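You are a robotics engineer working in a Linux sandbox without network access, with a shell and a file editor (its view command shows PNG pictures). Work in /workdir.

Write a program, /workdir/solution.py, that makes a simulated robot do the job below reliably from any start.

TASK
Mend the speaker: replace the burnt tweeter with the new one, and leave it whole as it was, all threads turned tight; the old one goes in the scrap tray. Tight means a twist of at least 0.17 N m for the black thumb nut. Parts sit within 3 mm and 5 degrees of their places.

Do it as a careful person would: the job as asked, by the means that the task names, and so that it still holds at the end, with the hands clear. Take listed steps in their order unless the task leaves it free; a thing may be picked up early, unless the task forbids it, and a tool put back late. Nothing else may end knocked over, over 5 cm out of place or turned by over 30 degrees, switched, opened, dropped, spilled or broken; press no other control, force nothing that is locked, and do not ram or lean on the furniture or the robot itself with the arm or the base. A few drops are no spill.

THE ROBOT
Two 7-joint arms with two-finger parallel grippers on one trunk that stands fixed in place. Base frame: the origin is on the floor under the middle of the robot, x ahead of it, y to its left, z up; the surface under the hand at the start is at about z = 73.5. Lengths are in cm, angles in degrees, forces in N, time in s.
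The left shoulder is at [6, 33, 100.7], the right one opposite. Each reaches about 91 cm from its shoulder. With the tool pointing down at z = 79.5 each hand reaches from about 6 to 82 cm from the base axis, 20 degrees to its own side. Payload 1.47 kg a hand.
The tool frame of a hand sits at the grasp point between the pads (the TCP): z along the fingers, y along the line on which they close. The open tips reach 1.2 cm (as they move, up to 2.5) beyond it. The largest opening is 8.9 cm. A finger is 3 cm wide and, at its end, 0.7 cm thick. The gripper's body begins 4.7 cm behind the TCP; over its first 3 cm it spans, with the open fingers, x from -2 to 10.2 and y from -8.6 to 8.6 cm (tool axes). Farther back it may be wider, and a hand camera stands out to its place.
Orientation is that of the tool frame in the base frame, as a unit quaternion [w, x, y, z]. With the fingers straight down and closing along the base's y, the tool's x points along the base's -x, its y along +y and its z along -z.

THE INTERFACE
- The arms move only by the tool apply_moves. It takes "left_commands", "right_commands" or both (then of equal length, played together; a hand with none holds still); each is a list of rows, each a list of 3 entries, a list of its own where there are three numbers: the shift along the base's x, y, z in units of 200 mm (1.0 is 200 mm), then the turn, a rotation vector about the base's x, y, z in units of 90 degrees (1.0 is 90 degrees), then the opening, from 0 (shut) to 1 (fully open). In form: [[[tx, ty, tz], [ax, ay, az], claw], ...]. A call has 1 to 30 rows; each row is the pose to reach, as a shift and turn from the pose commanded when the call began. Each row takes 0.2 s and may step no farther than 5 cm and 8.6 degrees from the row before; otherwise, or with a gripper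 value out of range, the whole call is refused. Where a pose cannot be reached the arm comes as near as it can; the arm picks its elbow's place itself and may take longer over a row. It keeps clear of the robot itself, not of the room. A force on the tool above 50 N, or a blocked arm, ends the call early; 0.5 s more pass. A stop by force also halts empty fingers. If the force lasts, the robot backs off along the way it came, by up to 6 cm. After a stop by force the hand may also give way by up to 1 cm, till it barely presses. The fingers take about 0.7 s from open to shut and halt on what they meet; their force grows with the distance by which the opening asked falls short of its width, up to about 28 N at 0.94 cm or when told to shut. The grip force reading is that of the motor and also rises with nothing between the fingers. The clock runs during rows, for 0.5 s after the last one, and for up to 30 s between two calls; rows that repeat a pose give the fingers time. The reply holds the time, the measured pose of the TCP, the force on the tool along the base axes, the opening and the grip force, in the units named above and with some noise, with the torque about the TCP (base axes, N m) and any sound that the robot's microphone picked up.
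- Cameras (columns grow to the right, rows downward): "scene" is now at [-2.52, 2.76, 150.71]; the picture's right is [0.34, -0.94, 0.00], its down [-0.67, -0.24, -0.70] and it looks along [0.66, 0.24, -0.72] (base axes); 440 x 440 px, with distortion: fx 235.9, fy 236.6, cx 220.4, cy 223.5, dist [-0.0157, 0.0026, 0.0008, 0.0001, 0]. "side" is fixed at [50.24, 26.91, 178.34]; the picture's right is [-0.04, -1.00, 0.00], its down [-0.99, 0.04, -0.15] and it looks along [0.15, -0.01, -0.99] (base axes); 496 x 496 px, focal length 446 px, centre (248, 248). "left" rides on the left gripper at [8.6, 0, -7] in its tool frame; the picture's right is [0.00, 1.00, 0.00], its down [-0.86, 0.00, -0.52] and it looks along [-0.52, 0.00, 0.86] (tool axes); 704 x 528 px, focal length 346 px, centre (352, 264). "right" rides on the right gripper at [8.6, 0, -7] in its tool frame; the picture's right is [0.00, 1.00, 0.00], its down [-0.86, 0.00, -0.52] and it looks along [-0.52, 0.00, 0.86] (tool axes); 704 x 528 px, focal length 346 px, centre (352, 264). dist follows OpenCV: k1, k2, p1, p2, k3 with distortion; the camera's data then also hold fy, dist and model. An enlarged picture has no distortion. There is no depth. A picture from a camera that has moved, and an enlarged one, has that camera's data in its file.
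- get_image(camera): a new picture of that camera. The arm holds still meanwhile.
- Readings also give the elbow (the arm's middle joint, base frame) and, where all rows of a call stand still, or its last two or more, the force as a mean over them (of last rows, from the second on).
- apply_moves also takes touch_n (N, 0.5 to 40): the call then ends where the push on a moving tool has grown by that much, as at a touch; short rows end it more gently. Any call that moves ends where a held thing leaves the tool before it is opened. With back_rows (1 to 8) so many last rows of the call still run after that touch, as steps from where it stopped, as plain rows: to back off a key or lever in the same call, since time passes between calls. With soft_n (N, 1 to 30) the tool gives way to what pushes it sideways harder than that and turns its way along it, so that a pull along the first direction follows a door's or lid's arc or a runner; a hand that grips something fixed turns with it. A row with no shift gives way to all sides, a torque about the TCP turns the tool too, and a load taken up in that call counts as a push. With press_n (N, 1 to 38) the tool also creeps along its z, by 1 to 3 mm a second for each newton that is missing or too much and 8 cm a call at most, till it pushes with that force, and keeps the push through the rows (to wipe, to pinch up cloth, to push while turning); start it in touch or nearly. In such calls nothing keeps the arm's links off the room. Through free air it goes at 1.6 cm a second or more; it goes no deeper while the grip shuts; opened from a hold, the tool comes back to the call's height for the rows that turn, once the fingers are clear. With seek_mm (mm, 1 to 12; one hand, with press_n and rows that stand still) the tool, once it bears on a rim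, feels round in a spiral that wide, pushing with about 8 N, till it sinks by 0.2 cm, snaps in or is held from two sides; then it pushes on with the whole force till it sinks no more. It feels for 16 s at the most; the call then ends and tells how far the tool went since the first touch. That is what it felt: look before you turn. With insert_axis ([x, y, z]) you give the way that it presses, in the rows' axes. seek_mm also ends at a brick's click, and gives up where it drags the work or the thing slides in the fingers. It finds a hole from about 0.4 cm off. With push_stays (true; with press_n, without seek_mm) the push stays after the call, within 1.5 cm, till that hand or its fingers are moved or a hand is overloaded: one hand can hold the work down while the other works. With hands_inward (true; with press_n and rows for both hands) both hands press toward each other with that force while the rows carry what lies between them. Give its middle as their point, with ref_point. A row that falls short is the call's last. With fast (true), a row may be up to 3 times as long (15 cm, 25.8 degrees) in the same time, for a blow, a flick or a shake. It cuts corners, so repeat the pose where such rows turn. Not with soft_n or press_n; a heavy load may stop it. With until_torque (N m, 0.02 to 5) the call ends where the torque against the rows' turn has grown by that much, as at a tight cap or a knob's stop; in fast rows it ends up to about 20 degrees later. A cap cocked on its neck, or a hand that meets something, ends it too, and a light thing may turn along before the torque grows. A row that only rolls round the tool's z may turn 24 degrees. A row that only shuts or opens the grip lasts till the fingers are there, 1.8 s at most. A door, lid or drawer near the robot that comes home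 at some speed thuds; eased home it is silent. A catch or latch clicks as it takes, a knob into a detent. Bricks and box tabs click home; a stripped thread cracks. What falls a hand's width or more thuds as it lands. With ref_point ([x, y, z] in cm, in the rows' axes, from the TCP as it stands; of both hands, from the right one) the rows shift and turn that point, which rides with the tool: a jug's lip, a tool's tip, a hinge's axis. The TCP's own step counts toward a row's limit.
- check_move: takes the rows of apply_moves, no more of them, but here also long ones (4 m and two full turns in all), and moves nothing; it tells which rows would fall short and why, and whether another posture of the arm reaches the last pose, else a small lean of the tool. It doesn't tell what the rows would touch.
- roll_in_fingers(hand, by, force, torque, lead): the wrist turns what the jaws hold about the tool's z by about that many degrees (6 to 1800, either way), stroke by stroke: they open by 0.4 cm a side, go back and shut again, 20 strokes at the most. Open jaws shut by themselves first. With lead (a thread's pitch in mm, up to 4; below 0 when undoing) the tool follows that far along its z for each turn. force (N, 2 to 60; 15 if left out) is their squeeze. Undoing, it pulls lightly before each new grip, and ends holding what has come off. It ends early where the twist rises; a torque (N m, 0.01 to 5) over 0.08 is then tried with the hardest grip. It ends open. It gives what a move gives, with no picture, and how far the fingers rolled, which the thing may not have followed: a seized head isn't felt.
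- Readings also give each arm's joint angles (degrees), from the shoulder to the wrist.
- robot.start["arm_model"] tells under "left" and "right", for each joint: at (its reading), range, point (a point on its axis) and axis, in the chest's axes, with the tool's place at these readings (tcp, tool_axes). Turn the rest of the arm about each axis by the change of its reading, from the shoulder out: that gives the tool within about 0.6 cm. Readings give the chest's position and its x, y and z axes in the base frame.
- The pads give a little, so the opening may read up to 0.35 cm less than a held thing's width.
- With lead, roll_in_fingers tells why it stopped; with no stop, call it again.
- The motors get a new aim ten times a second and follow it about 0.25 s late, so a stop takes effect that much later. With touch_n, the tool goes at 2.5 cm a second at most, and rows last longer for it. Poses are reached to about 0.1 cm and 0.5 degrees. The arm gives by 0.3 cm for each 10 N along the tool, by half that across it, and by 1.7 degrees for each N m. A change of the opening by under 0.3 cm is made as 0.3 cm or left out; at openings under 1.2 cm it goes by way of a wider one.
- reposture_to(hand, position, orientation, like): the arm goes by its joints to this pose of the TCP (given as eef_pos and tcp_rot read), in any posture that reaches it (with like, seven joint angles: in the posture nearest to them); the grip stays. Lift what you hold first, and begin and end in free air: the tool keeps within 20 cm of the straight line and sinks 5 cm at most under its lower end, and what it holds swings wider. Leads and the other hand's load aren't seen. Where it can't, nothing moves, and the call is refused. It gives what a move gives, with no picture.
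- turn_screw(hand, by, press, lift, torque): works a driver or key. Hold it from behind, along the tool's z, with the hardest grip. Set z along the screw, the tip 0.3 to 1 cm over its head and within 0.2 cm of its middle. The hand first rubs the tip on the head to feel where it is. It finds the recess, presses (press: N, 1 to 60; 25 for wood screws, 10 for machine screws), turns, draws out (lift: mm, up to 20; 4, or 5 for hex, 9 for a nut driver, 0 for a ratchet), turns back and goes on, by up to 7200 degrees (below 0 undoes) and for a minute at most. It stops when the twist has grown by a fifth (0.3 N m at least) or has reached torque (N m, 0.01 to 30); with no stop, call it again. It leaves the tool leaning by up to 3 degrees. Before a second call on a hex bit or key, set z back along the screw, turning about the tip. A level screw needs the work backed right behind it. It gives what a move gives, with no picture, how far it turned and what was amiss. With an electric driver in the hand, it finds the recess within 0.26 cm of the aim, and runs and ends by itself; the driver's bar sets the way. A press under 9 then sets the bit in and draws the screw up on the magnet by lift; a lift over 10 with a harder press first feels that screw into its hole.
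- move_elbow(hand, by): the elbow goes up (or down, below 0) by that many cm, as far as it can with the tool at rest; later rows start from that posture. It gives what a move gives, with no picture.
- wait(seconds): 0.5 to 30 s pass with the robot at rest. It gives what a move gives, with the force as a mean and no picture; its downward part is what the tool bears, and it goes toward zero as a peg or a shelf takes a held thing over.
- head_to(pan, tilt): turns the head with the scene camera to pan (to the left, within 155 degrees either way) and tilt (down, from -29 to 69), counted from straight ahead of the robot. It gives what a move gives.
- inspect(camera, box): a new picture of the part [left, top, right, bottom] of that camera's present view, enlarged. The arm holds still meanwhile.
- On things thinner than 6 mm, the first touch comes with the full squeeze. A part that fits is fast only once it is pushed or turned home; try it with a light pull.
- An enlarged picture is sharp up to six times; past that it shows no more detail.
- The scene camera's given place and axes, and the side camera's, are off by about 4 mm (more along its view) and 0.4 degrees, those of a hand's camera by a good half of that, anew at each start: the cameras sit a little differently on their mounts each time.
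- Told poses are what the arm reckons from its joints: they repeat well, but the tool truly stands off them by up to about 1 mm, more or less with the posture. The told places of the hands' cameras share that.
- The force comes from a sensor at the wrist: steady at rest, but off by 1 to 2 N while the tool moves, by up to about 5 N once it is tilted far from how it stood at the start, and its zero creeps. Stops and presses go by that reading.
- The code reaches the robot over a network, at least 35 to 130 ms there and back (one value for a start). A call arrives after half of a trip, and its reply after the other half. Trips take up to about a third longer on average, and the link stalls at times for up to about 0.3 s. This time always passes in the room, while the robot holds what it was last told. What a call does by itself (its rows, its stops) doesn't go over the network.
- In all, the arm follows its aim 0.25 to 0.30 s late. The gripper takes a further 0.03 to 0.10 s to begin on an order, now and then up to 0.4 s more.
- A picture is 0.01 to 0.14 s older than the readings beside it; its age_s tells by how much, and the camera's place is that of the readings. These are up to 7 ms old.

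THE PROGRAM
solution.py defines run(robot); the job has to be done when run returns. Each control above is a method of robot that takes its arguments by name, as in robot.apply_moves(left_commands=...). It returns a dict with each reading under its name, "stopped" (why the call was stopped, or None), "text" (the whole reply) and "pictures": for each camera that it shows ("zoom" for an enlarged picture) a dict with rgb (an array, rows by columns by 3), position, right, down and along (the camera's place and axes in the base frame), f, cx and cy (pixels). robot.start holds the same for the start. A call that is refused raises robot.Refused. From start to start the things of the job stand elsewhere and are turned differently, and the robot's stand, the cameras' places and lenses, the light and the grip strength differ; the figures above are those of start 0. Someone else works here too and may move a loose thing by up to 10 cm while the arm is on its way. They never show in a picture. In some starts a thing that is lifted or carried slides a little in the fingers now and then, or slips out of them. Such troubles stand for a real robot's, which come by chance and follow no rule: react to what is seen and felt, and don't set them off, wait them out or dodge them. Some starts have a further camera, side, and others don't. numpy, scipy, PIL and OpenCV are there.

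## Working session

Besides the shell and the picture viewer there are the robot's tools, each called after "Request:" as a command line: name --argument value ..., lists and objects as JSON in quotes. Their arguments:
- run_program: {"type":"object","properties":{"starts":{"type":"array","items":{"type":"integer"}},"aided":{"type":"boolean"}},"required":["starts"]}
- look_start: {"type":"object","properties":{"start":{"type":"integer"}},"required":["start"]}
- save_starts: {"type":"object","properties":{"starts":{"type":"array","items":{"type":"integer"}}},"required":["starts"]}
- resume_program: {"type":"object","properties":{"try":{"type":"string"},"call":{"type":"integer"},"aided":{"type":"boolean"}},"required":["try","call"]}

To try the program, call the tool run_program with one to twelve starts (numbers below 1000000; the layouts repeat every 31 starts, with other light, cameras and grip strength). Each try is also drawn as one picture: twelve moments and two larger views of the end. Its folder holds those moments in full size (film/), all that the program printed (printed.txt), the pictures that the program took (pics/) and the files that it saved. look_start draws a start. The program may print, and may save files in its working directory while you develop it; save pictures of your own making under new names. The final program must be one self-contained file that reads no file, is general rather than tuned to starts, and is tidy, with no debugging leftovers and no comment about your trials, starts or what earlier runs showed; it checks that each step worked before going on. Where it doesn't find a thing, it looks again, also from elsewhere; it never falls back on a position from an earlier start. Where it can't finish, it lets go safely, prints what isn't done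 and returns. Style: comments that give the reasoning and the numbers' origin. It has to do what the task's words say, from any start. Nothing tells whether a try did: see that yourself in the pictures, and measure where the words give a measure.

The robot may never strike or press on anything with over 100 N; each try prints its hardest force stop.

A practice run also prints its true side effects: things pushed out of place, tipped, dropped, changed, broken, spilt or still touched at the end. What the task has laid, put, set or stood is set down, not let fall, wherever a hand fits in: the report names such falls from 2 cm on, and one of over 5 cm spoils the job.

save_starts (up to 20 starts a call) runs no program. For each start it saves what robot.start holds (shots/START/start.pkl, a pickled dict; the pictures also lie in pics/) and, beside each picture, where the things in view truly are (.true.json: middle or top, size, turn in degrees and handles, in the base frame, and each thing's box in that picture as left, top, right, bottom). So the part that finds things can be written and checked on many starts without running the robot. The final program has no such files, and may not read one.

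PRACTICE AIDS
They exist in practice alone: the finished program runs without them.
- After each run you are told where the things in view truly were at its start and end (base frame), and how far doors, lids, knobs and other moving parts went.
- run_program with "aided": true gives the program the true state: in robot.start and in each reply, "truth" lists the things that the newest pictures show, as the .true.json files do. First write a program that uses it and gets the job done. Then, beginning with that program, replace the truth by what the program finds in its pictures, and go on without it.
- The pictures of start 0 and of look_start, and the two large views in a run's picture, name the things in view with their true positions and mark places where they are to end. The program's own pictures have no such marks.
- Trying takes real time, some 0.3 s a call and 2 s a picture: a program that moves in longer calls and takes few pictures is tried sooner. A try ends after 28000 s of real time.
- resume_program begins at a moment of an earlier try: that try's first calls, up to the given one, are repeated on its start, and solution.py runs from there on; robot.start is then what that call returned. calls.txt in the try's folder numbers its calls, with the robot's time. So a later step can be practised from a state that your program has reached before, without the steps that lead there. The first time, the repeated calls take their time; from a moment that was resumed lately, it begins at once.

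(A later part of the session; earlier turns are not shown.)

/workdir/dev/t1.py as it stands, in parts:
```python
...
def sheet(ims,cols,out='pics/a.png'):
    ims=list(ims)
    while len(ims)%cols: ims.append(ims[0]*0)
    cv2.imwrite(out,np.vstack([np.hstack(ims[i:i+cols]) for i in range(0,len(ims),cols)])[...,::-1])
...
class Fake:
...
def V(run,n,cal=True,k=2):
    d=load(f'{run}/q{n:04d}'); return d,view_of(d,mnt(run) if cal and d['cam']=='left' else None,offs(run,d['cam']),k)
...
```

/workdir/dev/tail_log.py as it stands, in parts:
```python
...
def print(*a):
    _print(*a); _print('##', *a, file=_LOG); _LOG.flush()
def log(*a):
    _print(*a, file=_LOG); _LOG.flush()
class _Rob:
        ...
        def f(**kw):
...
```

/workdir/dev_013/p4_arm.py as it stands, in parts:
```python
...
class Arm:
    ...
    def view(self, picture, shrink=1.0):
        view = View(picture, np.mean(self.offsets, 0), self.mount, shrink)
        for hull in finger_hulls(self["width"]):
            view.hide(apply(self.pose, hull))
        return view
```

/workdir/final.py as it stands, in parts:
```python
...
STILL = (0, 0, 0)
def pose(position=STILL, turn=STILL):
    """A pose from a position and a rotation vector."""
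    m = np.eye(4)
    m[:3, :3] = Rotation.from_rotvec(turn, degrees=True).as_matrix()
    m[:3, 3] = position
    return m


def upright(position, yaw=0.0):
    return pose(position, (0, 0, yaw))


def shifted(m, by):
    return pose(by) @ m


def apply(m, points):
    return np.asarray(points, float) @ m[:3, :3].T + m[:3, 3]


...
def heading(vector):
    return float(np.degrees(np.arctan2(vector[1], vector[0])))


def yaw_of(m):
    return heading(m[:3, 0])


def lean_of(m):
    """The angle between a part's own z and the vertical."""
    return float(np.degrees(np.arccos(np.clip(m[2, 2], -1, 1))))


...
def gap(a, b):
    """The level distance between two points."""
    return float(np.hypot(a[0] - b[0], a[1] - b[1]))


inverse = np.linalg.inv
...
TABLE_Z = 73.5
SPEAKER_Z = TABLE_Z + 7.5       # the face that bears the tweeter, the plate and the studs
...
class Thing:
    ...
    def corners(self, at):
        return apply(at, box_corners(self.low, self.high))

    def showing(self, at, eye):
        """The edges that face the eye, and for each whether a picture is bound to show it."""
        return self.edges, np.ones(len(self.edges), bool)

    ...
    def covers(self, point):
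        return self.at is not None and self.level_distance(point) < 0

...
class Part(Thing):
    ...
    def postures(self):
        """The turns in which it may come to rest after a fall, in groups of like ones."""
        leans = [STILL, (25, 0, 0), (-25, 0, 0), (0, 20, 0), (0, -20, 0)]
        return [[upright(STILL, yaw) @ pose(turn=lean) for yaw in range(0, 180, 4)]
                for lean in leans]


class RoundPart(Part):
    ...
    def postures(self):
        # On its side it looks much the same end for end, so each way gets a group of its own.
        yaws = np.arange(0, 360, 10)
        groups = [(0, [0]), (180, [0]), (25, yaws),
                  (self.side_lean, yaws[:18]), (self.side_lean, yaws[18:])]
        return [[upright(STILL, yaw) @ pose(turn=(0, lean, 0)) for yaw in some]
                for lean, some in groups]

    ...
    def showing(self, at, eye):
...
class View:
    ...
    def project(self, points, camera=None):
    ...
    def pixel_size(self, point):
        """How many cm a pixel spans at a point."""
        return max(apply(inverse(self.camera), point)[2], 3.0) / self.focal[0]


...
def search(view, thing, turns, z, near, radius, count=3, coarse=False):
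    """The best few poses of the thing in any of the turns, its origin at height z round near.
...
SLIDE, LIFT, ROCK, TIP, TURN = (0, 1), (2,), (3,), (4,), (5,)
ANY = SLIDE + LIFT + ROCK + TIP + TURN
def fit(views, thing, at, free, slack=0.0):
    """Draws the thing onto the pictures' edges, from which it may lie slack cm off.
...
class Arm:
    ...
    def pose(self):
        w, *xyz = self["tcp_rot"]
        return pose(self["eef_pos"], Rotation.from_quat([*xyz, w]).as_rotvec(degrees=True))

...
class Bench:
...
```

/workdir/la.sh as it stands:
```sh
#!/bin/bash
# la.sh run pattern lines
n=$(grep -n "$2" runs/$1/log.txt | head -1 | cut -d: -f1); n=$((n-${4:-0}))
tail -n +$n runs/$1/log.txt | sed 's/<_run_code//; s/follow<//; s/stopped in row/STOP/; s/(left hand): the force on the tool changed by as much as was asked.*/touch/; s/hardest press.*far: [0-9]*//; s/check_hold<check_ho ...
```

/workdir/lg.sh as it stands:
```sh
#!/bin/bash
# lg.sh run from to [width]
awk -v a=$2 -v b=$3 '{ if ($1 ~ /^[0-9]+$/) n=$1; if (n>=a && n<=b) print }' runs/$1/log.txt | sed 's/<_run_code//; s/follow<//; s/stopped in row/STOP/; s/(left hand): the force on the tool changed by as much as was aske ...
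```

```bash
cd /workdir && ./la.sh 034_start9 "^SLIP" 70 0 200 | grep -v "get_image\|inspect" | head -42
```

```text
SLIP 76 near nut lift 0
77 t151.7 move<slip<pick_up<fetch l [62.57, 10.0, 88.33] f97.7 l0.1 F [0.2, 0.2, -0.1] T 0.01 w 2.35 g 27.9
78 t152.7 move<slip<pick_up<fetch l [62.35, 9.54, 88.33] f97.7 l0.1 F [0.3, 0.3, 0.0] T 0.0 w 2.35 g 27.2
79 t154.5 slip<pick_up<fetch<take_off_nut l [62.38, 9.43, 88.33] f97.7 l0.1 F [0.2, 0.2, 0.1] T 0.01 w 3.84 g 0.0
80 t155.7 set_claw<slip<pick_up<fetch<take_off_nut l [62.38, 9.43, 88.33] f97.7 l0.1 F [0.4, 0.3, 0.1] T 0.01 w 0.0 g 22.4
## Trouble: the near nut slipped out of the fingers.
81 t156.6 set_claw<back_off l [62.38, 9.43, 88.33] f97.7 l0.1 F [0.2, 0.1, 0.0] T 0.01 w 1.48 g 0.1
82 t157.8 move<rise<unfold<look_out l [62.32, 9.46, 94.05] f97.7 l0.1 F [0.3, 0.0, 0.1] T 0.02 w 1.48 g 0.1
83 t160.9 unfold<look_out<find_fallen<hunt<approach<pick_up l [57.08, 11.72, 96.02] f-22.7 l20.1 F [0.4, 0.3, 0.0] T -0.01 w 1.48 g 0.1 elbow [12.5, 30.1, 129.61] [28.4, 3.7, -5.8, 120.8, 0.5, 35.4, -
    see speaker 1.5 True [66.76  8.18 81.  ] -23.5 [0.99, 0.99, 0.99, 0.99]  TRUE [([66.7, 8.2, 81.7], -114.0, 0)]
    any_way 1 [([62.2, 8.7, 83.8], 90, 0.8), ([62.2, 8.7, 83.8], 90, 0.8), ([61.7, 7.0, 83.8], 89, 0.64), ([61.7, 7.0, 83.8], 89, 0.64)]
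86 t174.8 move<travel<measure<measure l [62.21, 8.7, 89.97] f-113.3 l0.4 F [0.1, 0.2, -0.1] T 0.02 w 1.48 g 0.0
89 t177.4 move<travel<measure<measure l [62.29, 8.66, 90.06] f-53.5 l0.2 F [0.4, 0.1, -0.1] T 0.01 w 1.48 g 0.1
92 t180.0 move<travel<measure<measure l [62.21, 8.61, 89.9] f6.5 l0.4 F [0.6, 0.0, 0.1] T 0.01 w 1.48 g 0.1
95 t182.6 move<travel<measure<measure l [62.16, 8.66, 89.92] f66.7 l0.0 F [0.3, 0.4, -0.2] T 0.01 w 1.48 g 0.0
    any_way 5 [([62.2, 8.7, 83.7], 90, 0.81), ([62.2, 8.6, 83.5], 91, 0.67), ([62.0, 8.0, 82.7], 12, 0.42), ([61.9, 7.7, 84.3], 171, 0.43)]
    measure near nut True [62.22  8.67 83.66] 89.9 TRUE [([62.0, 8.0, 83.6], 163.0, 90), ([70.8, 6.4, 83.1], -114.0, 0)]
98 t206.2 set_claw<approach<pick_up<pick_up<fetch l [62.17, 8.65, 89.95] f66.6 l0.2 F [0.3, 0.3, 0.1] T 0.02 w 3.89 g 0.0
99 t211.2 move<travel<approach<pick_up l [61.35, 5.68, 91.15] f-86.5 l17.5 F [0.1, 0.3, 0.0] T 0.03 w 3.89 g 0.1
100 t212.5 move<travel<approach<pick_up l [61.23, 5.29, 91.24] f-107.0 l20.1 F [0.4, 0.2, -0.3] T 0.04 w 3.89 g 0.0
101 t213.5 move<close_on<pick_up<pick_up l [61.5, 6.38, 88.36] f-107.0 l20.0 F [0.3, 0.2, -0.2] T 0.02 w 3.89 g 0.0
102 t215.5 close_on<pick_up<pick_up<fetch l [61.84, 7.32, 85.59] f-106.8 l19.9 F [0.2, 0.0, 0.1] T 0.02 w 3.89 g 0.1
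103 t216.6 set_claw<close_on<pick_up<pick_up<fetch l [61.84, 7.32, 85.59] f-106.8 l19.9 F [0.1, -0.1, 0.0] T 0.02 w 2.33 g 27.6
104 t218.6 pick_up<pick_up<fetch<take_off_nut l [61.84, 7.35, 88.28] f-106.9 l19.9 F [0.0, 0.2, -0.1] T 0.01 w 2.33 g 28.0
105 t224.4 move<travel<set_aside<fetch l [54.89, 18.46, 87.88] f-16.0 l60.0 F [0.3, -0.1, -0.3] T 0.01 w 2.33 g 27.5
106 t225.1 move<travel<set_aside<fetch l [54.93, 18.46, 87.88] f-16.0 l60.0 F [0.4, 0.3, -0.3] T -0.04 w 2.33 g 28.3
107 t226.1 move<travel<set_aside<fetch l [54.97, 18.45, 85.02] f-16.4 l60.2 F [0.5, 0.1, -0.2] T -0.03 w 2.33 g 28.0
    held [-0.69  0.03  2.35] [ 0.94  0.   -0.34] [0.91, 0.91, 0.9]
    see speaker 1.5 True [66.86  8.18 81.  ] -23.6 [0.91, 0.65, 0.54, 0.5]  TRUE [([66.7, 8.2, 81.7], -114.0, 0)]
110 t227.5 move<lower<set_down<set_aside l [54.93, 18.58, 85.05] f-16.4 l60.2 F [0.2, 0.3, -0.1] T -0.02 w 2.33 g 27.8
111 t231.1 lower<set_down<set_aside<fetch l [54.93, 18.49, 78.27] f-16.8 l59.9 F [0.3, 0.2, -0.3] T -0.03 w 2.33 g 27.8
112 t234.9 lower<set_down<set_aside<fetch l [54.92, 18.49, 76.31] f-17.0 l59.9 F [0.3, 0.5, 0.3] T -0.03 w 2.33 g 27.8 STOP 16 touch
113 t235.9 set_claw<release<set_down<set_aside<fetch l [54.92, 18.49, 76.31] f-17.0 l59.9 F [0.1, 0.2, -0.1] T -0.01 w 3.92 g 0.2
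114 t237.2 move<rise<set_down<set_aside l [54.9, 18.49, 81.34] f-17.1 l59.9 F [0.5, 0.4, -0.4] T -0.06 w 3.92 g 0.1
115 t238.9 move<rise<unfold<look_out l [54.88, 18.46, 93.98] f-16.7 l60.0 F [0.6, 0.4, 0.1] T -0.07 w 3.92 g 0.1
116 t241.2 unfold<look_out<find_fallen<hunt<set_aside<fetch l [51.03, 19.58, 96.05] f-16.8 l20.2 F [0.3, 0.6, -0.4] T -0.03 w 3.92 g 0.1 elbow [5.11, 33.2, 130.49] [16.4, -11.9, 0.2, 138.0, 0.0, 33.8,
    see speaker 1.5 True [66.82  8.22 81.  ] -23.7 [1.0, 1.0, 0.58, 0.55]  TRUE [([66.7, 8.2, 81.7], -114.0, 0)]
    any_way 1 [([56.6, 18.1, 73.1], 6, 0.97), ([56.5, 18.0, 75.4], 175, 0.96), ([56.5, 18.0, 74.2], 1, 0.88), ([59.7, 9.2, 78.0], 101, 0.84)]
119 t260.8 move<travel<measure<measure l [56.62, 18.12, 87.7] f-105.8 l0.4 F [0.1, 0.4, 0.0] T 0.01 w 3.92 g 0.1
122 t263.3 move<travel<measure<measure l [56.61, 18.07, 87.81] f-46.9 l0.2 F [0.2, 0.2, -0.1] T 0.01 w 3.92 g 0.1
125 t265.9 move<travel<measure<measure l [56.62, 18.11, 87.81] f13.7 l0.2 F [0.2, 0.2, 0.0] T 0.0 w 3.92 g 0.2
128 t268.5 move<travel<measure<measure l [56.6, 18.09, 87.79] f73.5 l0.2 F [0.4, 0.1, 0.0] T 0.02 w 3.92 g 0.1
```

```bash
cd /workdir && ./la.sh 034_start16 "^SLIP.*far nut" 260 2 170 | grep -v "get_image\|inspect\|see speaker\|move<travel" | sed 's/ F \[.*//' | head -50
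```

```text
332 t604.2 set_claw<close_on<pick_up<pick_up<fetch l [56.95, -5.44, 76.27] f-37.0 l0.2
333 t606.1 pick_up<pick_up<fetch<start_nut l [56.96, -5.47, 78.87] f-37.0 l0.2
SLIP 333 far nut lift 0
334 t607.1 move<slip<pick_up<fetch l [56.95, -5.41, 80.03] f-37.0 l0.2
335 t608.1 move<slip<pick_up<fetch l [57.07, -4.45, 80.06] f-37.0 l0.2
336 t609.9 slip<pick_up<fetch<start_nut<screw_on l [57.07, -4.44, 80.06] f-37.0 l0.2
337 t611.3 set_claw<slip<pick_up<fetch<start_nut l [57.07, -4.45, 80.06] f-37.0 l0.2
## Trouble: the far nut slipped out of the fingers.
338 t612.8 set_claw<back_off l [57.07, -4.45, 80.06] f-37.0 l0.2
339 t615.4 back_off l [57.08, -4.38, 84.1] f-37.0 l0.0
340 t616.9 move<rise<unfold<look_out l [57.08, -4.45, 94.08] f-36.8 l0.0
341 t618.5 unfold<look_out<find_fallen<hunt<approach<pick_up l [52.52, -1.06, 95.97] f-36.1 l19.7
    any_way 1 [([58.9, -1.6, 73.8], 2, 0.91), ([58.9, -1.6, 73.8], 2, 0.91), ([58.9, -1.6, 75.5], 178, 0.9), ([58.6, -1.9, 74.7], 17, 0.75)]
    any_way 5 [([59.0, -1.4, 74.9], 179, 0.74), ([58.9, -1.7, 73.1], 11, 0.53), ([58.9, -1.6, 75.5], 179, 0.55), ([58.8, -2.1, 73.9], 90, 0.46)]
    measure far nut True [58.95 -1.43 74.94] 178.9 TRUE [([67.0, 51.5, 74.2], 9.0, 0), ([59.0, -1.5, 74.2], -31.0, 180)]
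356 t664.6 set_claw<approach<pick_up<pick_up<fetch l [58.89, -1.64, 87.79] f56.8 l0.1
359 t671.6 move<close_on<pick_up<pick_up l [59.33, -3.23, 79.41] f-76.0 l19.9
360 t673.8 close_on<pick_up<pick_up<fetch l [59.14, -2.24, 76.52] f-76.0 l19.9
361 t674.8 set_claw<close_on<pick_up<pick_up<fetch l [59.15, -2.26, 76.57] f-76.1 l19.9
362 t676.8 pick_up<pick_up<fetch<start_nut l [59.14, -2.23, 79.13] f-76.0 l19.9
    held [-0.2  -0.11  1.77] [0.32 0.   0.95] [0.91, 0.91, 0.92]
368 t685.1 move<lower<set_down<set_aside l [55.82, -4.71, 85.07] f-37.4 l60.2
369 t688.7 lower<set_down<set_aside<fetch l [55.73, -4.73, 78.23] f-36.5 l59.9
370 t692.4 lower<set_down<set_aside<fetch l [55.79, -4.71, 76.41] f-36.6 l59.9
371 t693.4 set_claw<release<set_down<set_aside<fetch l [55.79, -4.71, 76.4] f-36.4 l59.9
372 t694.8 move<rise<set_down<set_aside l [55.72, -4.7, 81.43] f-36.6 l59.9
373 t696.4 move<rise<unfold<look_out l [55.71, -4.73, 93.95] f-37.0 l59.8
374 t698.6 unfold<look_out<find_fallen<hunt<set_aside<fetch l [52.47, -2.04, 95.99] f-37.3 l19.9
    any_way 1 [([56.5, -5.5, 75.7], 89, 0.82), ([56.5, -5.5, 75.4], 89, 0.77), ([57.8, -6.3, 82.2], 88, 0.58), ([56.5, -5.3, 80.7], 88, 0.64)]
    any_way 5 [([58.0, -6.5, 74.7], 89, 0.47), ([57.9, -6.6, 75.3], 90, 0.48), ([56.5, -5.5, 75.3], 88, 0.5), ([56.4, -5.7, 74.5], 91, 0.49)]
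    measure far nut False [57.  -5.5 75. ] 0.0 TRUE [([67.0, 51.5, 74.2], 9.0, 0), ([57.4, -5.6, 74.7], 53.0, 90)]
389 t746.9 move<rise<unfold<look_out l [56.54, -5.47, 94.0] f52.6 l0.3
390 t749.3 unfold<look_out<find_fallen<hunt<set_aside<fetch l [51.94, 9.07, 96.01] f-27.3 l20.1
    any_way 1 [([58.7, 12.2, 82.3], 95, 0.63), ([58.7, 12.2, 82.3], 95, 0.63), ([54.2, 7.4, 83.4], 89, 0.6), ([61.7, 7.4, 84.0], 91, 0.55)]
    any_way 5 [([58.5, 12.0, 82.0], 89, 0.29), ([58.6, 12.6, 81.2], 87, 0.31), ([58.9, 13.6, 80.4], 91, 0.35), ([59.2, 13.7, 82.3], 88, 0.27)]
    measure far nut False [57.  -5.5 75. ] 0.0 TRUE [([67.0, 51.5, 74.2], 9.0, 0), ([57.4, -5.6, 74.7], 53.0, 90)]
    any_way 5 [([63.1, 11.9, 79.3], 2, 0.42), ([62.9, 11.9, 81.2], 166, 0.38), ([62.9, 11.6, 79.7], 19, 0.34), ([62.5, 11.7, 80.4], 82, 0.32)]
    measure far nut False [57.  -5.5 75. ] 0.0 TRUE [([67.0, 51.5, 74.2], 9.0, 0), ([57.4, -5.6, 74.7], 53.0, 90)]
418 t825.6 move<rise<unfold<look_out l [62.13, 10.83, 94.11] f68.4 l0.1
419 t827.8 unfold<look_out<find_fallen<hunt<set_aside<fetch l [53.01, -13.51, 95.96] f-44.8 l19.9
    any_way 1 [([56.4, -7.8, 80.1], 101, 0.63), ([57.7, -9.0, 80.8], 80, 0.53), ([47.8, -11.7, 69.5], 103, 0.54), ([48.1, -22.5, 71.3], 102, 0.54)]
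422 t840.7 unfold<look_out<find_fallen<hunt<set_aside<fetch l [64.13, -2.53, 96.03] f-31.4 l19.8
    any_way 1 [([66.1, 0.9, 85.9], 104, 0.7), ([66.8, 1.8, 85.9], 104, 0.67), ([65.4, 2.3, 80.5], 104, 0.61), ([59.2, 7.4, 57.0], 86, 0.56)]
425 t859.6 unfold<look_out<find_fallen<hunt<set_aside<fetch l [40.85, -1.52, 95.97] f-44.7 l20.1
    any_way 1 [([38.7, -6.6, 86.5], 94, 0.57), ([39.4, -4.6, 86.3], 103, 0.63), ([38.3, -6.9, 86.6], 98, 0.61), ([38.7, -6.3, 85.0], 94, 0.55)]
428 t877.9 unfold<look_out<find_fallen<hunt<set_aside<fetch l [63.82, 8.64, 96.0] f-23.0 l19.9
    any_way 1 [([61.5, 1.1, 78.6], 105, 0.62), ([61.1, 0.2, 75.1], 105, 0.61), ([62.8, 7.6, 82.1], 93, 0.6), ([62.3, 7.7, 82.2], 93, 0.55)]
    any_way 5 [([60.0, 0.6, 74.6], 86, 0.25), ([59.8, 0.5, 73.8], 88, 0.21), ([60.0, 0.8, 73.2], 25, 0.22), ([60.8, 1.0, 73.4], 168, 0.25)]
    measure far nut False [57.  -5.5 75. ] 0.0 TRUE [([67.0, 51.5, 74.2], 9.0, 0), ([57.4, -5.6, 74.7], 53.0, 90)]
    any_way 5 [([61.5, 7.9, 80.4], 94, 0.39), ([64.1, 7.5, 82.0], 91, 0.3), ([62.6, 7.5, 81.4], 90, 0.28), ([61.3, 6.0, 81.3], 90, 0.25)]
```

```bash
cd /workdir && ./lg.sh 034_start9 128 175 210 | grep -v "get_image" | sed 's/ F \[.*//' | head -36; cat > dev/t42.py <<'EOF'
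exec(open('dev/t1.py').read())
ims=[]
for run,ns in (('034_start9',[int(x) for x in sys.argv[1].split(',')]),('034_start16',[376,379,382,385,388])):
    for n in ns:
        try: d,v=V(run,n,k=9)
        except Exception as e: print(n,e); continue
        p=np.array([56.4,18.0,74.2] if run[-1]=='9' else [57.4,-5.6,74.7]); c=v.project(p); h=2.6/v.pixel_size(p); s=130/h
        ims.append((np.clip(cv2.warpAffine(v.rgb,np.array([[s,0,130-c[0]*s],[0,s,130-c[1]*s]]),(260,260),flags=cv2.INTER_CUBIC),0,255)/255)**.7*255)
sheet([i.astype(np.uint8) for i in ims],5)
EOF
ls runs/034_start9/q01[3-5]*.pkl | xargs -n1 basename | tr '\n' ' '
```

```text
128 t268.5 move<travel<measure<measure l [56.6, 18.09, 87.79] f73.5 l0.2
130 inspect look_closely<measure<measure<try_finds<find_fallen<hunt
    any_way 5 [([56.5, 17.9, 73.5], 1, 0.88), ([56.5, 18.0, 75.2], 175, 0.72), ([56.5, 18.0, 75.2], 175, 0.68), ([56.5, 17.9, 74.0], 6, 0.52)]
    measure near nut True [56.49 17.92 73.5 ] 0.0 TRUE [([56.4, 18.0, 74.2], -153.0, 0), ([70.8, 6.4, 83.1], -114.0, 0)]
131 t286.0 set_claw<approach<pick_up<pick_up<fetch r [37.97, -29.69, 107.99] f0.0 l10.0
132 t287.2 move<rise<unfold<make_way_for l [56.53, 18.14, 94.04] f73.4 l0.0
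133 t289.5 unfold<make_way_for<travel<approach<pick_up<pick_up l [37.97, 29.69, 107.99] f0.0 l9.9
134 t292.1 unfold<travel<approach<pick_up<pick_up<fetch r [53.87, 15.44, 97.0] f45.4 l0.2
135 t294.8 move<travel<approach<pick_up r [55.89, 17.14, 87.7] f117.1 l0.4
136 t295.9 move<travel<approach<pick_up r [56.0, 17.32, 86.22] f117.5 l0.4
138 inspect look_closely<see<see<see_again
    see near nut 1.5 True [56.57 18.32 73.5 ] 0.0 [0.88, 0.88, 0.88, 0.86] [0.88] TRUE [([56.4, 18.0, 74.2], -153.0, 0), ([70.8, 6.4, 83.1], -114.0, 0)]
139 t297.9 set_claw<approach<pick_up<pick_up<fetch l [37.98, 29.68, 107.99] f0.0 l9.8
140 t299.3 move<rise<unfold<make_way_for r [54.64, 16.1, 93.96] f117.6 l0.4
141 t301.9 unfold<make_way_for<travel<approach<pick_up<pick_up r [37.97, -29.71, 107.94] f-0.2 l10.1
142 t304.4 unfold<travel<approach<pick_up<pick_up<fetch l [56.49, 18.36, 97.03] f-16.1 l0.2
143 t308.4 move<travel<approach<pick_up l [56.61, 18.3, 86.63] f75.0 l0.1
145 inspect look_closely<see<see<see_again
    see near nut 1.5 True [56.49 17.94 73.5 ] 0.0 [0.95, 0.95, 0.95, 0.84] [0.84] TRUE [([56.4, 18.0, 74.2], -153.0, 0), ([70.8, 6.4, 83.1], -114.0, 0)]
146 t310.0 set_claw<approach<pick_up<pick_up<fetch r [38.01, -29.7, 107.97] f-0.1 l10.1
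147 t311.1 move<rise<unfold<make_way_for l [56.62, 18.29, 94.03] f75.0 l0.1
148 t313.5 unfold<make_way_for<travel<approach<pick_up<pick_up l [37.95, 29.71, 108.03] f0.2 l10.1
149 t316.1 unfold<travel<approach<pick_up<pick_up<fetch r [53.95, 15.45, 97.05] f45.3 l0.0
150 t318.9 move<travel<approach<pick_up r [55.76, 17.12, 87.65] f120.0 l0.1
151 t319.9 move<travel<approach<pick_up r [55.94, 17.42, 86.25] f119.9 l0.1
153 inspect look_closely<see<see<see_again
    see near nut 1.5 True [56.52 18.31 73.5 ] 0.0 [0.9, 0.89, 0.87, 0.87] [0.87] TRUE [([56.4, 18.0, 74.2], -153.0, 0), ([70.8, 6.4, 83.1], -114.0, 0)]
154 t322.1 set_claw<approach<pick_up<pick_up<fetch l [37.99, 29.69, 108.05] f0.2 l10.0
155 t323.5 move<rise<unfold<make_way_for r [54.66, 16.11, 94.01] f119.9 l0.1
156 t326.1 unfold<make_way_for<travel<approach<pick_up<pick_up r [37.94, -29.72, 108.02] f0.1 l10.0
157 t328.6 unfold<travel<approach<pick_up<pick_up<fetch l [56.42, 18.4, 96.98] f-16.3 l0.1
158 t332.6 move<travel<approach<pick_up l [56.57, 18.23, 86.69] f75.0 l0.3
160 inspect look_closely<see<see<see_again
    see near nut 1.5 True [56.49 17.91 73.5 ] 0.0 [0.94, 0.93, 0.85, 0.54] [0.85] TRUE [([56.4, 18.0, 74.2], -153.0, 0), ([70.8, 6.4, 83.1], -114.0, 0)]
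161 t334.6 set_claw<approach<pick_up<pick_up<fetch r [37.99, -29.69, 108.01] f0.1 l10.0
162 t335.8 move<rise<unfold<make_way_for l [56.61, 18.18, 94.0] f75.0 l0.3
q0130.pkl q0137.pkl q0138.pkl q0144.pkl q0145.pkl q0152.pkl q0153.pkl q0159.pkl 
```

```bash
cd /workdir && python dev/t42.py 130,138,145,153,153; grep -n "measure far nut" runs/034_start16/log.txt | cut -c1-150 | sed 's/TRUE.*0), //' | awk '{print $4,$5,$6,$7,$8,$9,$10,$11,$12,$13}' | sort | uniq -c | head -5; grep -B1 "measure far nut" runs/034_start16/log.txt | grep "any_way 5 \[(\[5[678]\.., -[567]" | cut -c1-170 | head
```

```text
     86 nut False [57. -5.5 75. ] 0.0 ([57.4, -5.6, 74.7],
      1 nut True [58.95 -1.43 74.94] 178.9 ([59.0, -1.5, 74.2], -31.0,
    any_way 5 [([58.0, -6.5, 74.7], 89, 0.47), ([57.9, -6.6, 75.3], 90, 0.48), ([56.5, -5.5, 75.3], 88, 0.5), ([56.4, -5.7, 74.5], 91, 0.49)]
    any_way 5 [([58.0, -6.5, 74.7], 88, 0.45), ([58.0, -6.6, 73.2], 88, 0.45), ([57.9, -6.5, 74.1], 90, 0.46), ([57.9, -6.6, 75.4], 89, 0.44)]
    any_way 5 [([58.2, -6.2, 74.8], 90, 0.58), ([58.2, -6.2, 75.3], 90, 0.48), ([58.3, -6.2, 74.1], 89, 0.48), ([56.5, -5.5, 75.4], 88, 0.47)]
    any_way 5 [([56.6, -5.4, 74.7], 88, 0.57), ([56.6, -5.4, 75.4], 88, 0.55), ([57.9, -6.5, 74.0], 86, 0.46), ([57.9, -6.5, 74.7], 87, 0.47)]
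    any_way 5 [([56.7, -5.4, 75.4], 89, 0.51), ([56.4, -5.7, 74.7], 89, 0.44), ([56.3, -5.8, 74.0], 90, 0.43), ([56.3, -5.7, 73.2], 93, 0.44)]
    any_way 5 [([56.6, -5.5, 74.7], 90, 0.54), ([57.9, -6.6, 75.3], 89, 0.47), ([57.9, -6.6, 74.6], 88, 0.45), ([57.9, -6.6, 74.2], 88, 0.45)]
    any_way 5 [([58.3, -6.2, 74.7], 88, 0.57), ([58.2, -6.2, 75.3], 88, 0.53), ([56.5, -5.5, 74.6], 90, 0.56), ([58.2, -6.3, 74.2], 87, 0.47)]
    any_way 5 [([56.4, -5.7, 74.7], 89, 0.44), ([56.4, -5.7, 75.4], 89, 0.41), ([56.4, -5.7, 74.1], 88, 0.41), ([56.4, -5.6, 73.2], 94, 0.41)]
    any_way 5 [([56.6, -5.4, 75.4], 90, 0.55), ([58.0, -6.6, 74.7], 89, 0.49), ([57.9, -6.6, 75.3], 90, 0.47), ([58.0, -6.5, 74.2], 89, 0.47)]
    any_way 5 [([58.0, -6.5, 74.7], 88, 0.47), ([56.6, -5.5, 75.4], 89, 0.53), ([56.5, -5.6, 74.8], 90, 0.53), ([58.0, -6.5, 74.2], 89, 0.47)]
```

View /workdir/pics/a.png

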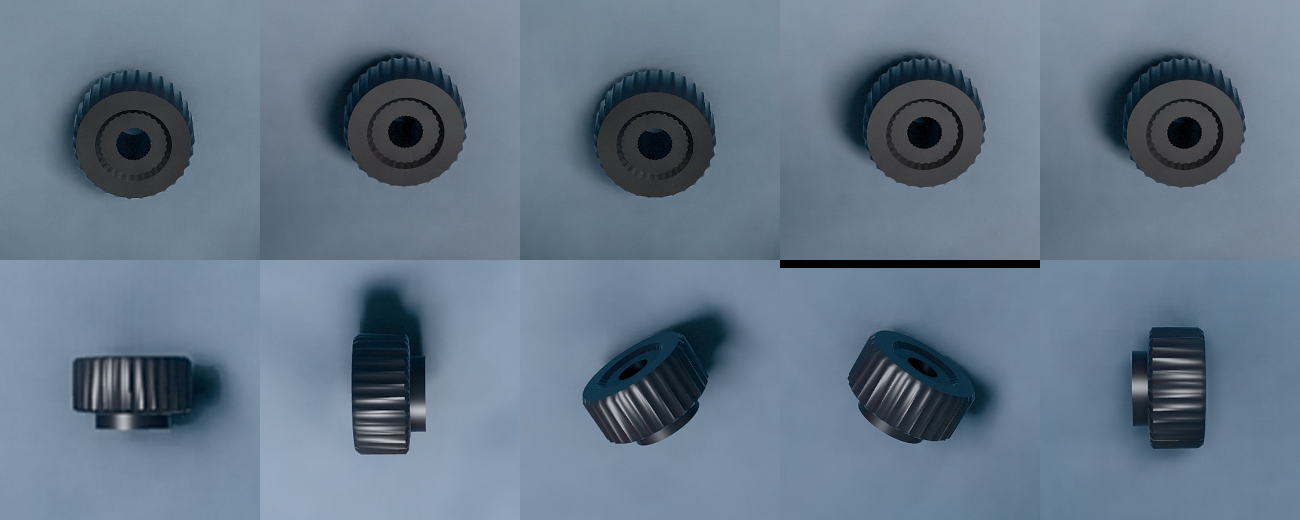

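```bash
cd /workdir && cat > dev/t43.py <<'EOF'
exec(open('dev/t1.py').read())
import re, os
from multiprocessing import Pool
KEY={'face plate': 'aluminium face plate', 'near nut': 'black thumb nut', 'far nut': 'black thumb nut'}
def cases(pats):
    out=[]
    for run in sorted(r[5:] for p in pats for r in glob.glob('runs/'+p)):
        firsts=[]; ns=[]; sp=None; hand=None
        for l in open(f'runs/{run}/log.txt'):
            if 'see speaker' in l and 'True' in l.split('TRUE')[0]:
                m=re.search(r'True \[(.*?)\] (\S+)',l); sp=upright([float(x) for x in m[1].split()],float(m[2]))
            if 'inspect look_closely<find_fallen' in l: firsts.append(int(l.split()[0]))
            if 'inspect look_closely<measure' in l: ns.append(int(l.split()[0]))
            if 'move<travel<measure' in l: hand=eval(re.search(r' l (\[.*?\])',l)[1])
            m=re.search(r'    measure (.*?) (True|False) .*TRUE (.*)',l)
            if m:
                if len(ns)>=2:
                    tr=[t for t in eval(m[3]) if gap(t[0],hand)<2.2]
                    out.append((run,firsts[-9:],ns,sp,m[1],hand,tr,m[2]))
                ns=[]
    return out
def views_of(c):
    run,firsts,ns,sp,name,hand,tr,ok=c
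    d,_=V(run,ns[0]); b=Bench(Fake(d['last'])); b.speaker.at=sp; part=[t for t in b.parts if t.name==name][0]
    point=np.array([*hand[:2],SPEAKER_Z if b.speaker.covers(np.array(hand)) else TABLE_Z])
    first=firsts[-1]
    if gap(V(run,first-1)[1].eye,point)>11: first=min(firsts[::-1],key=lambda n: gap(V(run,n-1)[1].eye,point))
    vs=[]
    for n in [first,*ns]:
        v0=V(run,n-1)[1]; k=np.clip(v0.pixel_size(point+(0,0,4 if n==first else 0.65*part.size))/min(part.size/40,0.05),1,4); vs.append(V(run,n,k=k)[1])
    return vs,part,point
def judge(views,part,at):
    at = fit(views, part, fit(views, part, at, ANY, 0.4)[0], ANY)[0]
    share, met = np.mean([fit([view], part, at, SLIDE)[1:] for view in views], 0)
    sought = np.mean([len(part.showing(at, view.eye)[0]) for view in views])
    return met ** 2 / max(sought, 70), at, share
def one(c):
    views,part,point=views_of(c); t0=time.time(); res=[]; fits=[]
    for turns, floor in itertools.product(part.postures(), point[2]+np.arange(-1.6,2.5,0.8)):
        z = floor - part.corners(turns[0])[:, 2].min()
        fits+=[judge(views,part,at) for at in search(views[0], part, turns, z, point, 1.5, 1, coarse=True)]
    def best():
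        fits.sort(key=lambda f:-f[0]); 
        if not fits: return None
        _,at,s=fits[0]; cen=apply(at,(part.low+part.high)/2)
        return round(float(s),2), round(lean_of(at)), *([round(float(np.linalg.norm(cen-c[6][0][0])),1)] if c[6] else [])
    res.append(best()); t1=time.time()
    for rnd in range(2):
        for _,at,_ in fits[:2]:
            fits+=[judge(views,part,shifted(at,0.45*upright(STILL,yaw)[:3,0])) for yaw in yaw_of(at)+np.arange(0,360,90)] if lean_of(at)<45 else [judge(views,part,shifted(at,0.45*upright(STILL,yaw)[:3,0])) for yaw in heading(at[:3,2])+np.arange(0,360,90)]
        res.append(best())
    return c[0][4:],c[2][0],c[4],c[7],'T' if c[6] else '-',c[6][0][2] if c[6] else '',res,round(t1-t0),round(time.time()-t1)
if __name__=='__main__':
    C=cases(sys.argv[2:]); pos=[c for c in C if c[6]]; neg=[c for c in C if not c[6]]
    print(len(pos),len(neg)); sel=eval(sys.argv[1])
    with Pool(2) as P:
        for r in P.imap(one,sel): print(*r,flush=True)
EOF
OMP_NUM_THREADS=1 timeout 570 python dev/t43.py "pos[:12]+neg[:30:3]" '034_start16' 2>&1 | tail -40
```

```text
18 72
start16 172 face plate True T 0 [(1.0, 0, 0.0), (1.0, 0, 0.0), (1.0, 0, 0.0)] 19 9
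start16 224 burnt tweeter True T 27 [(0.81, 28, 0.3), (0.81, 28, 0.3), (0.81, 28, 0.3)] 22 10
start16 273 new tweeter True T 0 [(0.9, 0, 0.3), (0.9, 0, 0.3), (0.9, 0, 0.3)] 21 8
start16 346 far nut True T 180 [(0.74, 179, 0.1), (0.74, 179, 0.1), (0.74, 179, 0.1)] 26 13
start16 379 far nut False T 90 [(0.5, 88, 0.8), (0.65, 90, 0.3), (0.65, 90, 0.3)] 24 7
start16 607 far nut False T 90 [(0.54, 90, 0.6), (0.79, 89, 0.1), (0.79, 89, 0.1)] 23 7
start16 744 far nut False T 90 [(0.58, 90, 0.3), (0.58, 90, 0.3), (0.58, 90, 0.3)] 18 6
start16 757 far nut False T 90 [(0.58, 88, 0.4), (0.75, 89, 0.1), (0.75, 89, 0.1)] 14 6
start16 829 far nut False T 90 [(0.44, 89, 0.8), (0.53, 89, 0.3), (0.73, 89, 0.1)] 17 7
start16 842 far nut False T 90 [(0.54, 90, 0.4), (0.76, 89, 0.1), (0.76, 89, 0.1)] 14 6
start16 979 far nut False T 90 [(0.58, 88, 0.3), (0.58, 88, 0.3), (0.58, 88, 0.3)] 14 7
start16 1051 far nut False T 90 [(0.47, 88, 1.0), (0.78, 90, 0.1), (0.78, 90, 0.1)] 21 12
start16 395 far nut False -  [(0.46, 96), (0.46, 96), (0.46, 96)] 13 6
start16 446 far nut False -  [(0.42, 96), (0.43, 97), (0.43, 97)] 14 8
start16 491 far nut False -  [(0.37, 97), (0.37, 97), (0.37, 97)] 15 11
start16 533 far nut False -  [(0.27, 89), (0.31, 87), (0.32, 83)] 20 9
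start16 636 far nut False -  [(0.32, 96), (0.31, 91), (0.31, 91)] 18 9
start16 687 far nut False -  [(0.24, 92), (0.25, 90), (0.25, 92)] 12 7
start16 731 far nut False -  [(0.31, 97), (0.31, 97), (0.31, 97)] 17 6
start16 883 far nut False -  [(0.23, 95), (0.25, 97), (0.28, 99)] 10 4
start16 924 far nut False -  [(0.35, 97), (0.35, 97), (0.35, 97)] 11 5
start16 966 far nut False -  [(0.31, 87), (0.32, 85), (0.32, 85)] 10 5
```

```bash
cd /workdir && python - <<'EOF'
s=open('dev/t43.py').read()
a=s.index("        for _,at,_ in fits[:2]:"); b=s.index("        res.append(best())\n    return c[0]")
s=s[:a]+"""        at=fits[0][1]
        fits+=[judge(views,part,at@pose(way*step*np.array(axis))) for step in (0.25,0.5) for way in (-1,1) for axis in ([(0,1,0),(0,0,1)] if 0 else [at[:3,:3].T@upright(STILL,heading(at[:3,2])+q)[:3,0] for q in (0,90)])]
"""+s[b:]
s=s.replace("for rnd in range(2):","for rnd in range(3):")
open('dev/t43.py','w').write(s)
EOF
OMP_NUM_THREADS=1 timeout 570 python dev/t43.py "pos[3:]+neg[1:30:3]" '034_start16' 2>&1 | tail -40
```

```text
18 72
start16 346 far nut True T 180 [(0.74, 179, 0.1), (0.75, 179, 0.1), (0.75, 179, 0.1), (0.75, 179, 0.1)] 12 9
start16 379 far nut False T 90 [(0.5, 88, 0.8), (0.6, 89, 0.5), (0.74, 89, 0.1), (0.76, 89, 0.1)] 12 8
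start16 607 far nut False T 90 [(0.54, 90, 0.6), (0.78, 89, 0.1), (0.79, 90, 0.1), (0.83, 90, 0.1)] 12 8
start16 744 far nut False T 90 [(0.58, 90, 0.3), (0.58, 90, 0.3), (0.59, 90, 0.3), (0.59, 90, 0.3)] 12 8
start16 757 far nut False T 90 [(0.58, 88, 0.4), (0.76, 89, 0.1), (0.77, 89, 0.1), (0.77, 89, 0.1)] 12 11
start16 829 far nut False T 90 [(0.44, 89, 0.8), (0.52, 89, 0.3), (0.74, 89, 0.1), (0.74, 89, 0.1)] 12 14
start16 842 far nut False T 90 [(0.54, 90, 0.4), (0.77, 89, 0.1), (0.77, 89, 0.1), (0.77, 89, 0.1)] 20 14
start16 979 far nut False T 90 [(0.58, 88, 0.3), (0.58, 88, 0.3), (0.58, 88, 0.3), (0.58, 88, 0.3)] 15 12
start16 1051 far nut False T 90 [(0.47, 88, 1.0), (0.47, 88, 1.0), (0.47, 88, 1.0), (0.47, 88, 1.0)] 14 11
start16 1064 far nut False T 90 [(0.48, 90, 0.5), (0.57, 89, 0.3), (0.57, 89, 0.3), (0.57, 89, 0.3)] 18 11
start16 1284 far nut False T 90 [(0.53, 89, 0.9), (0.63, 88, 0.5), (0.78, 90, 0.1), (0.78, 90, 0.1)] 17 10
start16 1297 far nut False T 90 [(0.46, 89, 0.6), (0.69, 89, 0.1), (0.71, 89, 0.1), (0.71, 89, 0.1)] 16 11
start16 1508 far nut False T 90 [(0.57, 90, 0.4), (0.76, 89, 0.1), (0.8, 90, 0.1), (0.8, 90, 0.1)] 15 11
start16 1521 far nut False T 90 [(0.53, 89, 0.3), (0.73, 89, 0.1), (0.73, 89, 0.1), (0.73, 89, 0.1)] 17 12
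start16 1735 far nut False T 90 [(0.46, 89, 0.8), (0.53, 88, 0.7), (0.58, 88, 0.3), (0.58, 88, 0.3)] 18 17
start16 408 far nut False -  [(0.37, 93), (0.37, 93), (0.37, 93), (0.37, 93)] 13 9
start16 459 far nut False -  [(0.31, 89), (0.32, 90), (0.32, 90), (0.32, 90)] 15 16
start16 507 far nut False -  [(0.44, 9), (0.44, 9), (0.44, 9), (0.44, 9)] 23 15
start16 546 far nut False -  [(0.41, 100), (0.41, 100), (0.41, 100), (0.41, 100)] 16 10
start16 652 far nut False -  [(0.25, 92), (0.29, 92), (0.28, 92), (0.3, 92)] 14 10
start16 696 far nut False -  [(0.39, 98), (0.39, 98), (0.39, 98), (0.39, 98)] 13 9
start16 769 far nut False -  [(0.38, 99), (0.4, 101), (0.4, 101), (0.4, 101)] 14 16
start16 892 far nut False -  [(0.29, 91), (0.34, 91), (0.34, 91), (0.34, 91)] 15 11
start16 937 far nut False -  [(0.29, 100), (0.3, 102), (0.3, 102), (0.3, 102)] 19 10
start16 991 far nut False -  [(0.41, 99), (0.41, 99), (0.41, 99), (0.41, 99)] 22 12
```

```bash
cd /workdir && python - <<'EOF'
s=open('dev/t43.py').read()
a=s.index("        at=fits[0][1]"); b=s.index("        res.append(best())\n    return c[0]")
s=s[:a]+"""        at=fits[0][1]; frame=upright(apply(at,(part.low+part.high)/2),heading(at[:3,2]))
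        fits+=[judge(views,part,frame@upright((*sh,0),turn)@inverse(frame)@at) for sh in [(0,0),(.4,0),(-.4,0),(0,.4),(0,-.4)] for turn in (0,180)]
"""+s[b:]
open('dev/t43.py','w').write(s)
EOF
OMP_NUM_THREADS=1 timeout 570 python dev/t43.py "pos[3:]+neg[2:30:3]" '034_start16' 2>&1 | tail -40
```

```text
18 72
start16 346 far nut True T 180 [(0.74, 179, 0.1), (0.75, 179, 0.1), (0.75, 179, 0.1), (0.75, 179, 0.1)] 14 15
start16 379 far nut False T 90 [(0.5, 88, 0.8), (0.63, 89, 0.5), (0.74, 89, 0.1), (0.74, 89, 0.1)] 20 14
start16 607 far nut False T 90 [(0.54, 90, 0.6), (0.78, 89, 0.1), (0.78, 89, 0.1), (0.78, 89, 0.1)] 14 12
start16 744 far nut False T 90 [(0.58, 90, 0.3), (0.7, 89, 0.1), (0.7, 89, 0.1), (0.7, 89, 0.1)] 14 13
start16 757 far nut False T 90 [(0.58, 88, 0.4), (0.75, 89, 0.1), (0.75, 89, 0.1), (0.75, 89, 0.1)] 16 13
start16 829 far nut False T 90 [(0.44, 89, 0.8), (0.51, 89, 0.3), (0.73, 89, 0.1), (0.74, 89, 0.1)] 17 13
start16 842 far nut False T 90 [(0.54, 90, 0.4), (0.76, 89, 0.1), (0.76, 89, 0.1), (0.76, 89, 0.1)] 15 12
start16 979 far nut False T 90 [(0.58, 88, 0.3), (0.79, 89, 0.1), (0.79, 89, 0.1), (0.79, 89, 0.1)] 14 13
start16 1051 far nut False T 90 [(0.47, 88, 1.0), (0.47, 89, 0.8), (0.47, 87, 0.8), (0.48, 89, 0.6)] 15 13
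start16 1064 far nut False T 90 [(0.48, 90, 0.5), (0.56, 89, 0.3), (0.77, 89, 0.1), (0.77, 89, 0.1)] 15 13
start16 1284 far nut False T 90 [(0.53, 89, 0.9), (0.56, 90, 0.7), (0.63, 88, 0.5), (0.59, 88, 0.4)] 15 13
start16 1297 far nut False T 90 [(0.46, 89, 0.6), (0.58, 88, 0.2), (0.71, 89, 0.1), (0.71, 89, 0.1)] 15 12
start16 1508 far nut False T 90 [(0.57, 90, 0.4), (0.76, 89, 0.1), (0.76, 89, 0.1), (0.76, 89, 0.1)] 15 12
start16 1521 far nut False T 90 [(0.53, 89, 0.3), (0.73, 89, 0.1), (0.73, 89, 0.1), (0.73, 89, 0.1)] 14 12
start16 1735 far nut False T 90 [(0.46, 89, 0.8), (0.49, 89, 0.7), (0.56, 88, 0.6), (0.79, 90, 0.1)] 14 12
start16 433 far nut False -  [(0.24, 87), (0.25, 87), (0.24, 87), (0.25, 88)] 13 12
start16 472 far nut False -  [(0.38, 19), (0.38, 19), (0.38, 19), (0.38, 19)] 12 11
start16 520 far nut False -  [(0.29, 90), (0.31, 91), (0.31, 91), (0.31, 91)] 12 12
start16 623 far nut False -  [(0.42, 7), (0.42, 7), (0.42, 7), (0.42, 7)] 14 11
start16 674 far nut False -  [(0.37, 94), (0.39, 95), (0.39, 95), (0.39, 95)] 13 11
start16 709 far nut False -  [(0.35, 27), (0.35, 27), (0.35, 27), (0.35, 27)] 12 10
start16 858 far nut False -  [(0.47, 2), (0.47, 2), (0.47, 2), (0.47, 2)] 12 9
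start16 905 far nut False -  [(0.42, 172), (0.42, 172), (0.42, 172), (0.42, 172)] 11 10
start16 953 far nut False -  [(0.41, 101), (0.42, 102), (0.42, 102), (0.42, 102)] 11 10
start16 1077 far nut False -  [(0.38, 97), (0.38, 97), (0.38, 97), (0.38, 97)] 9 8
```

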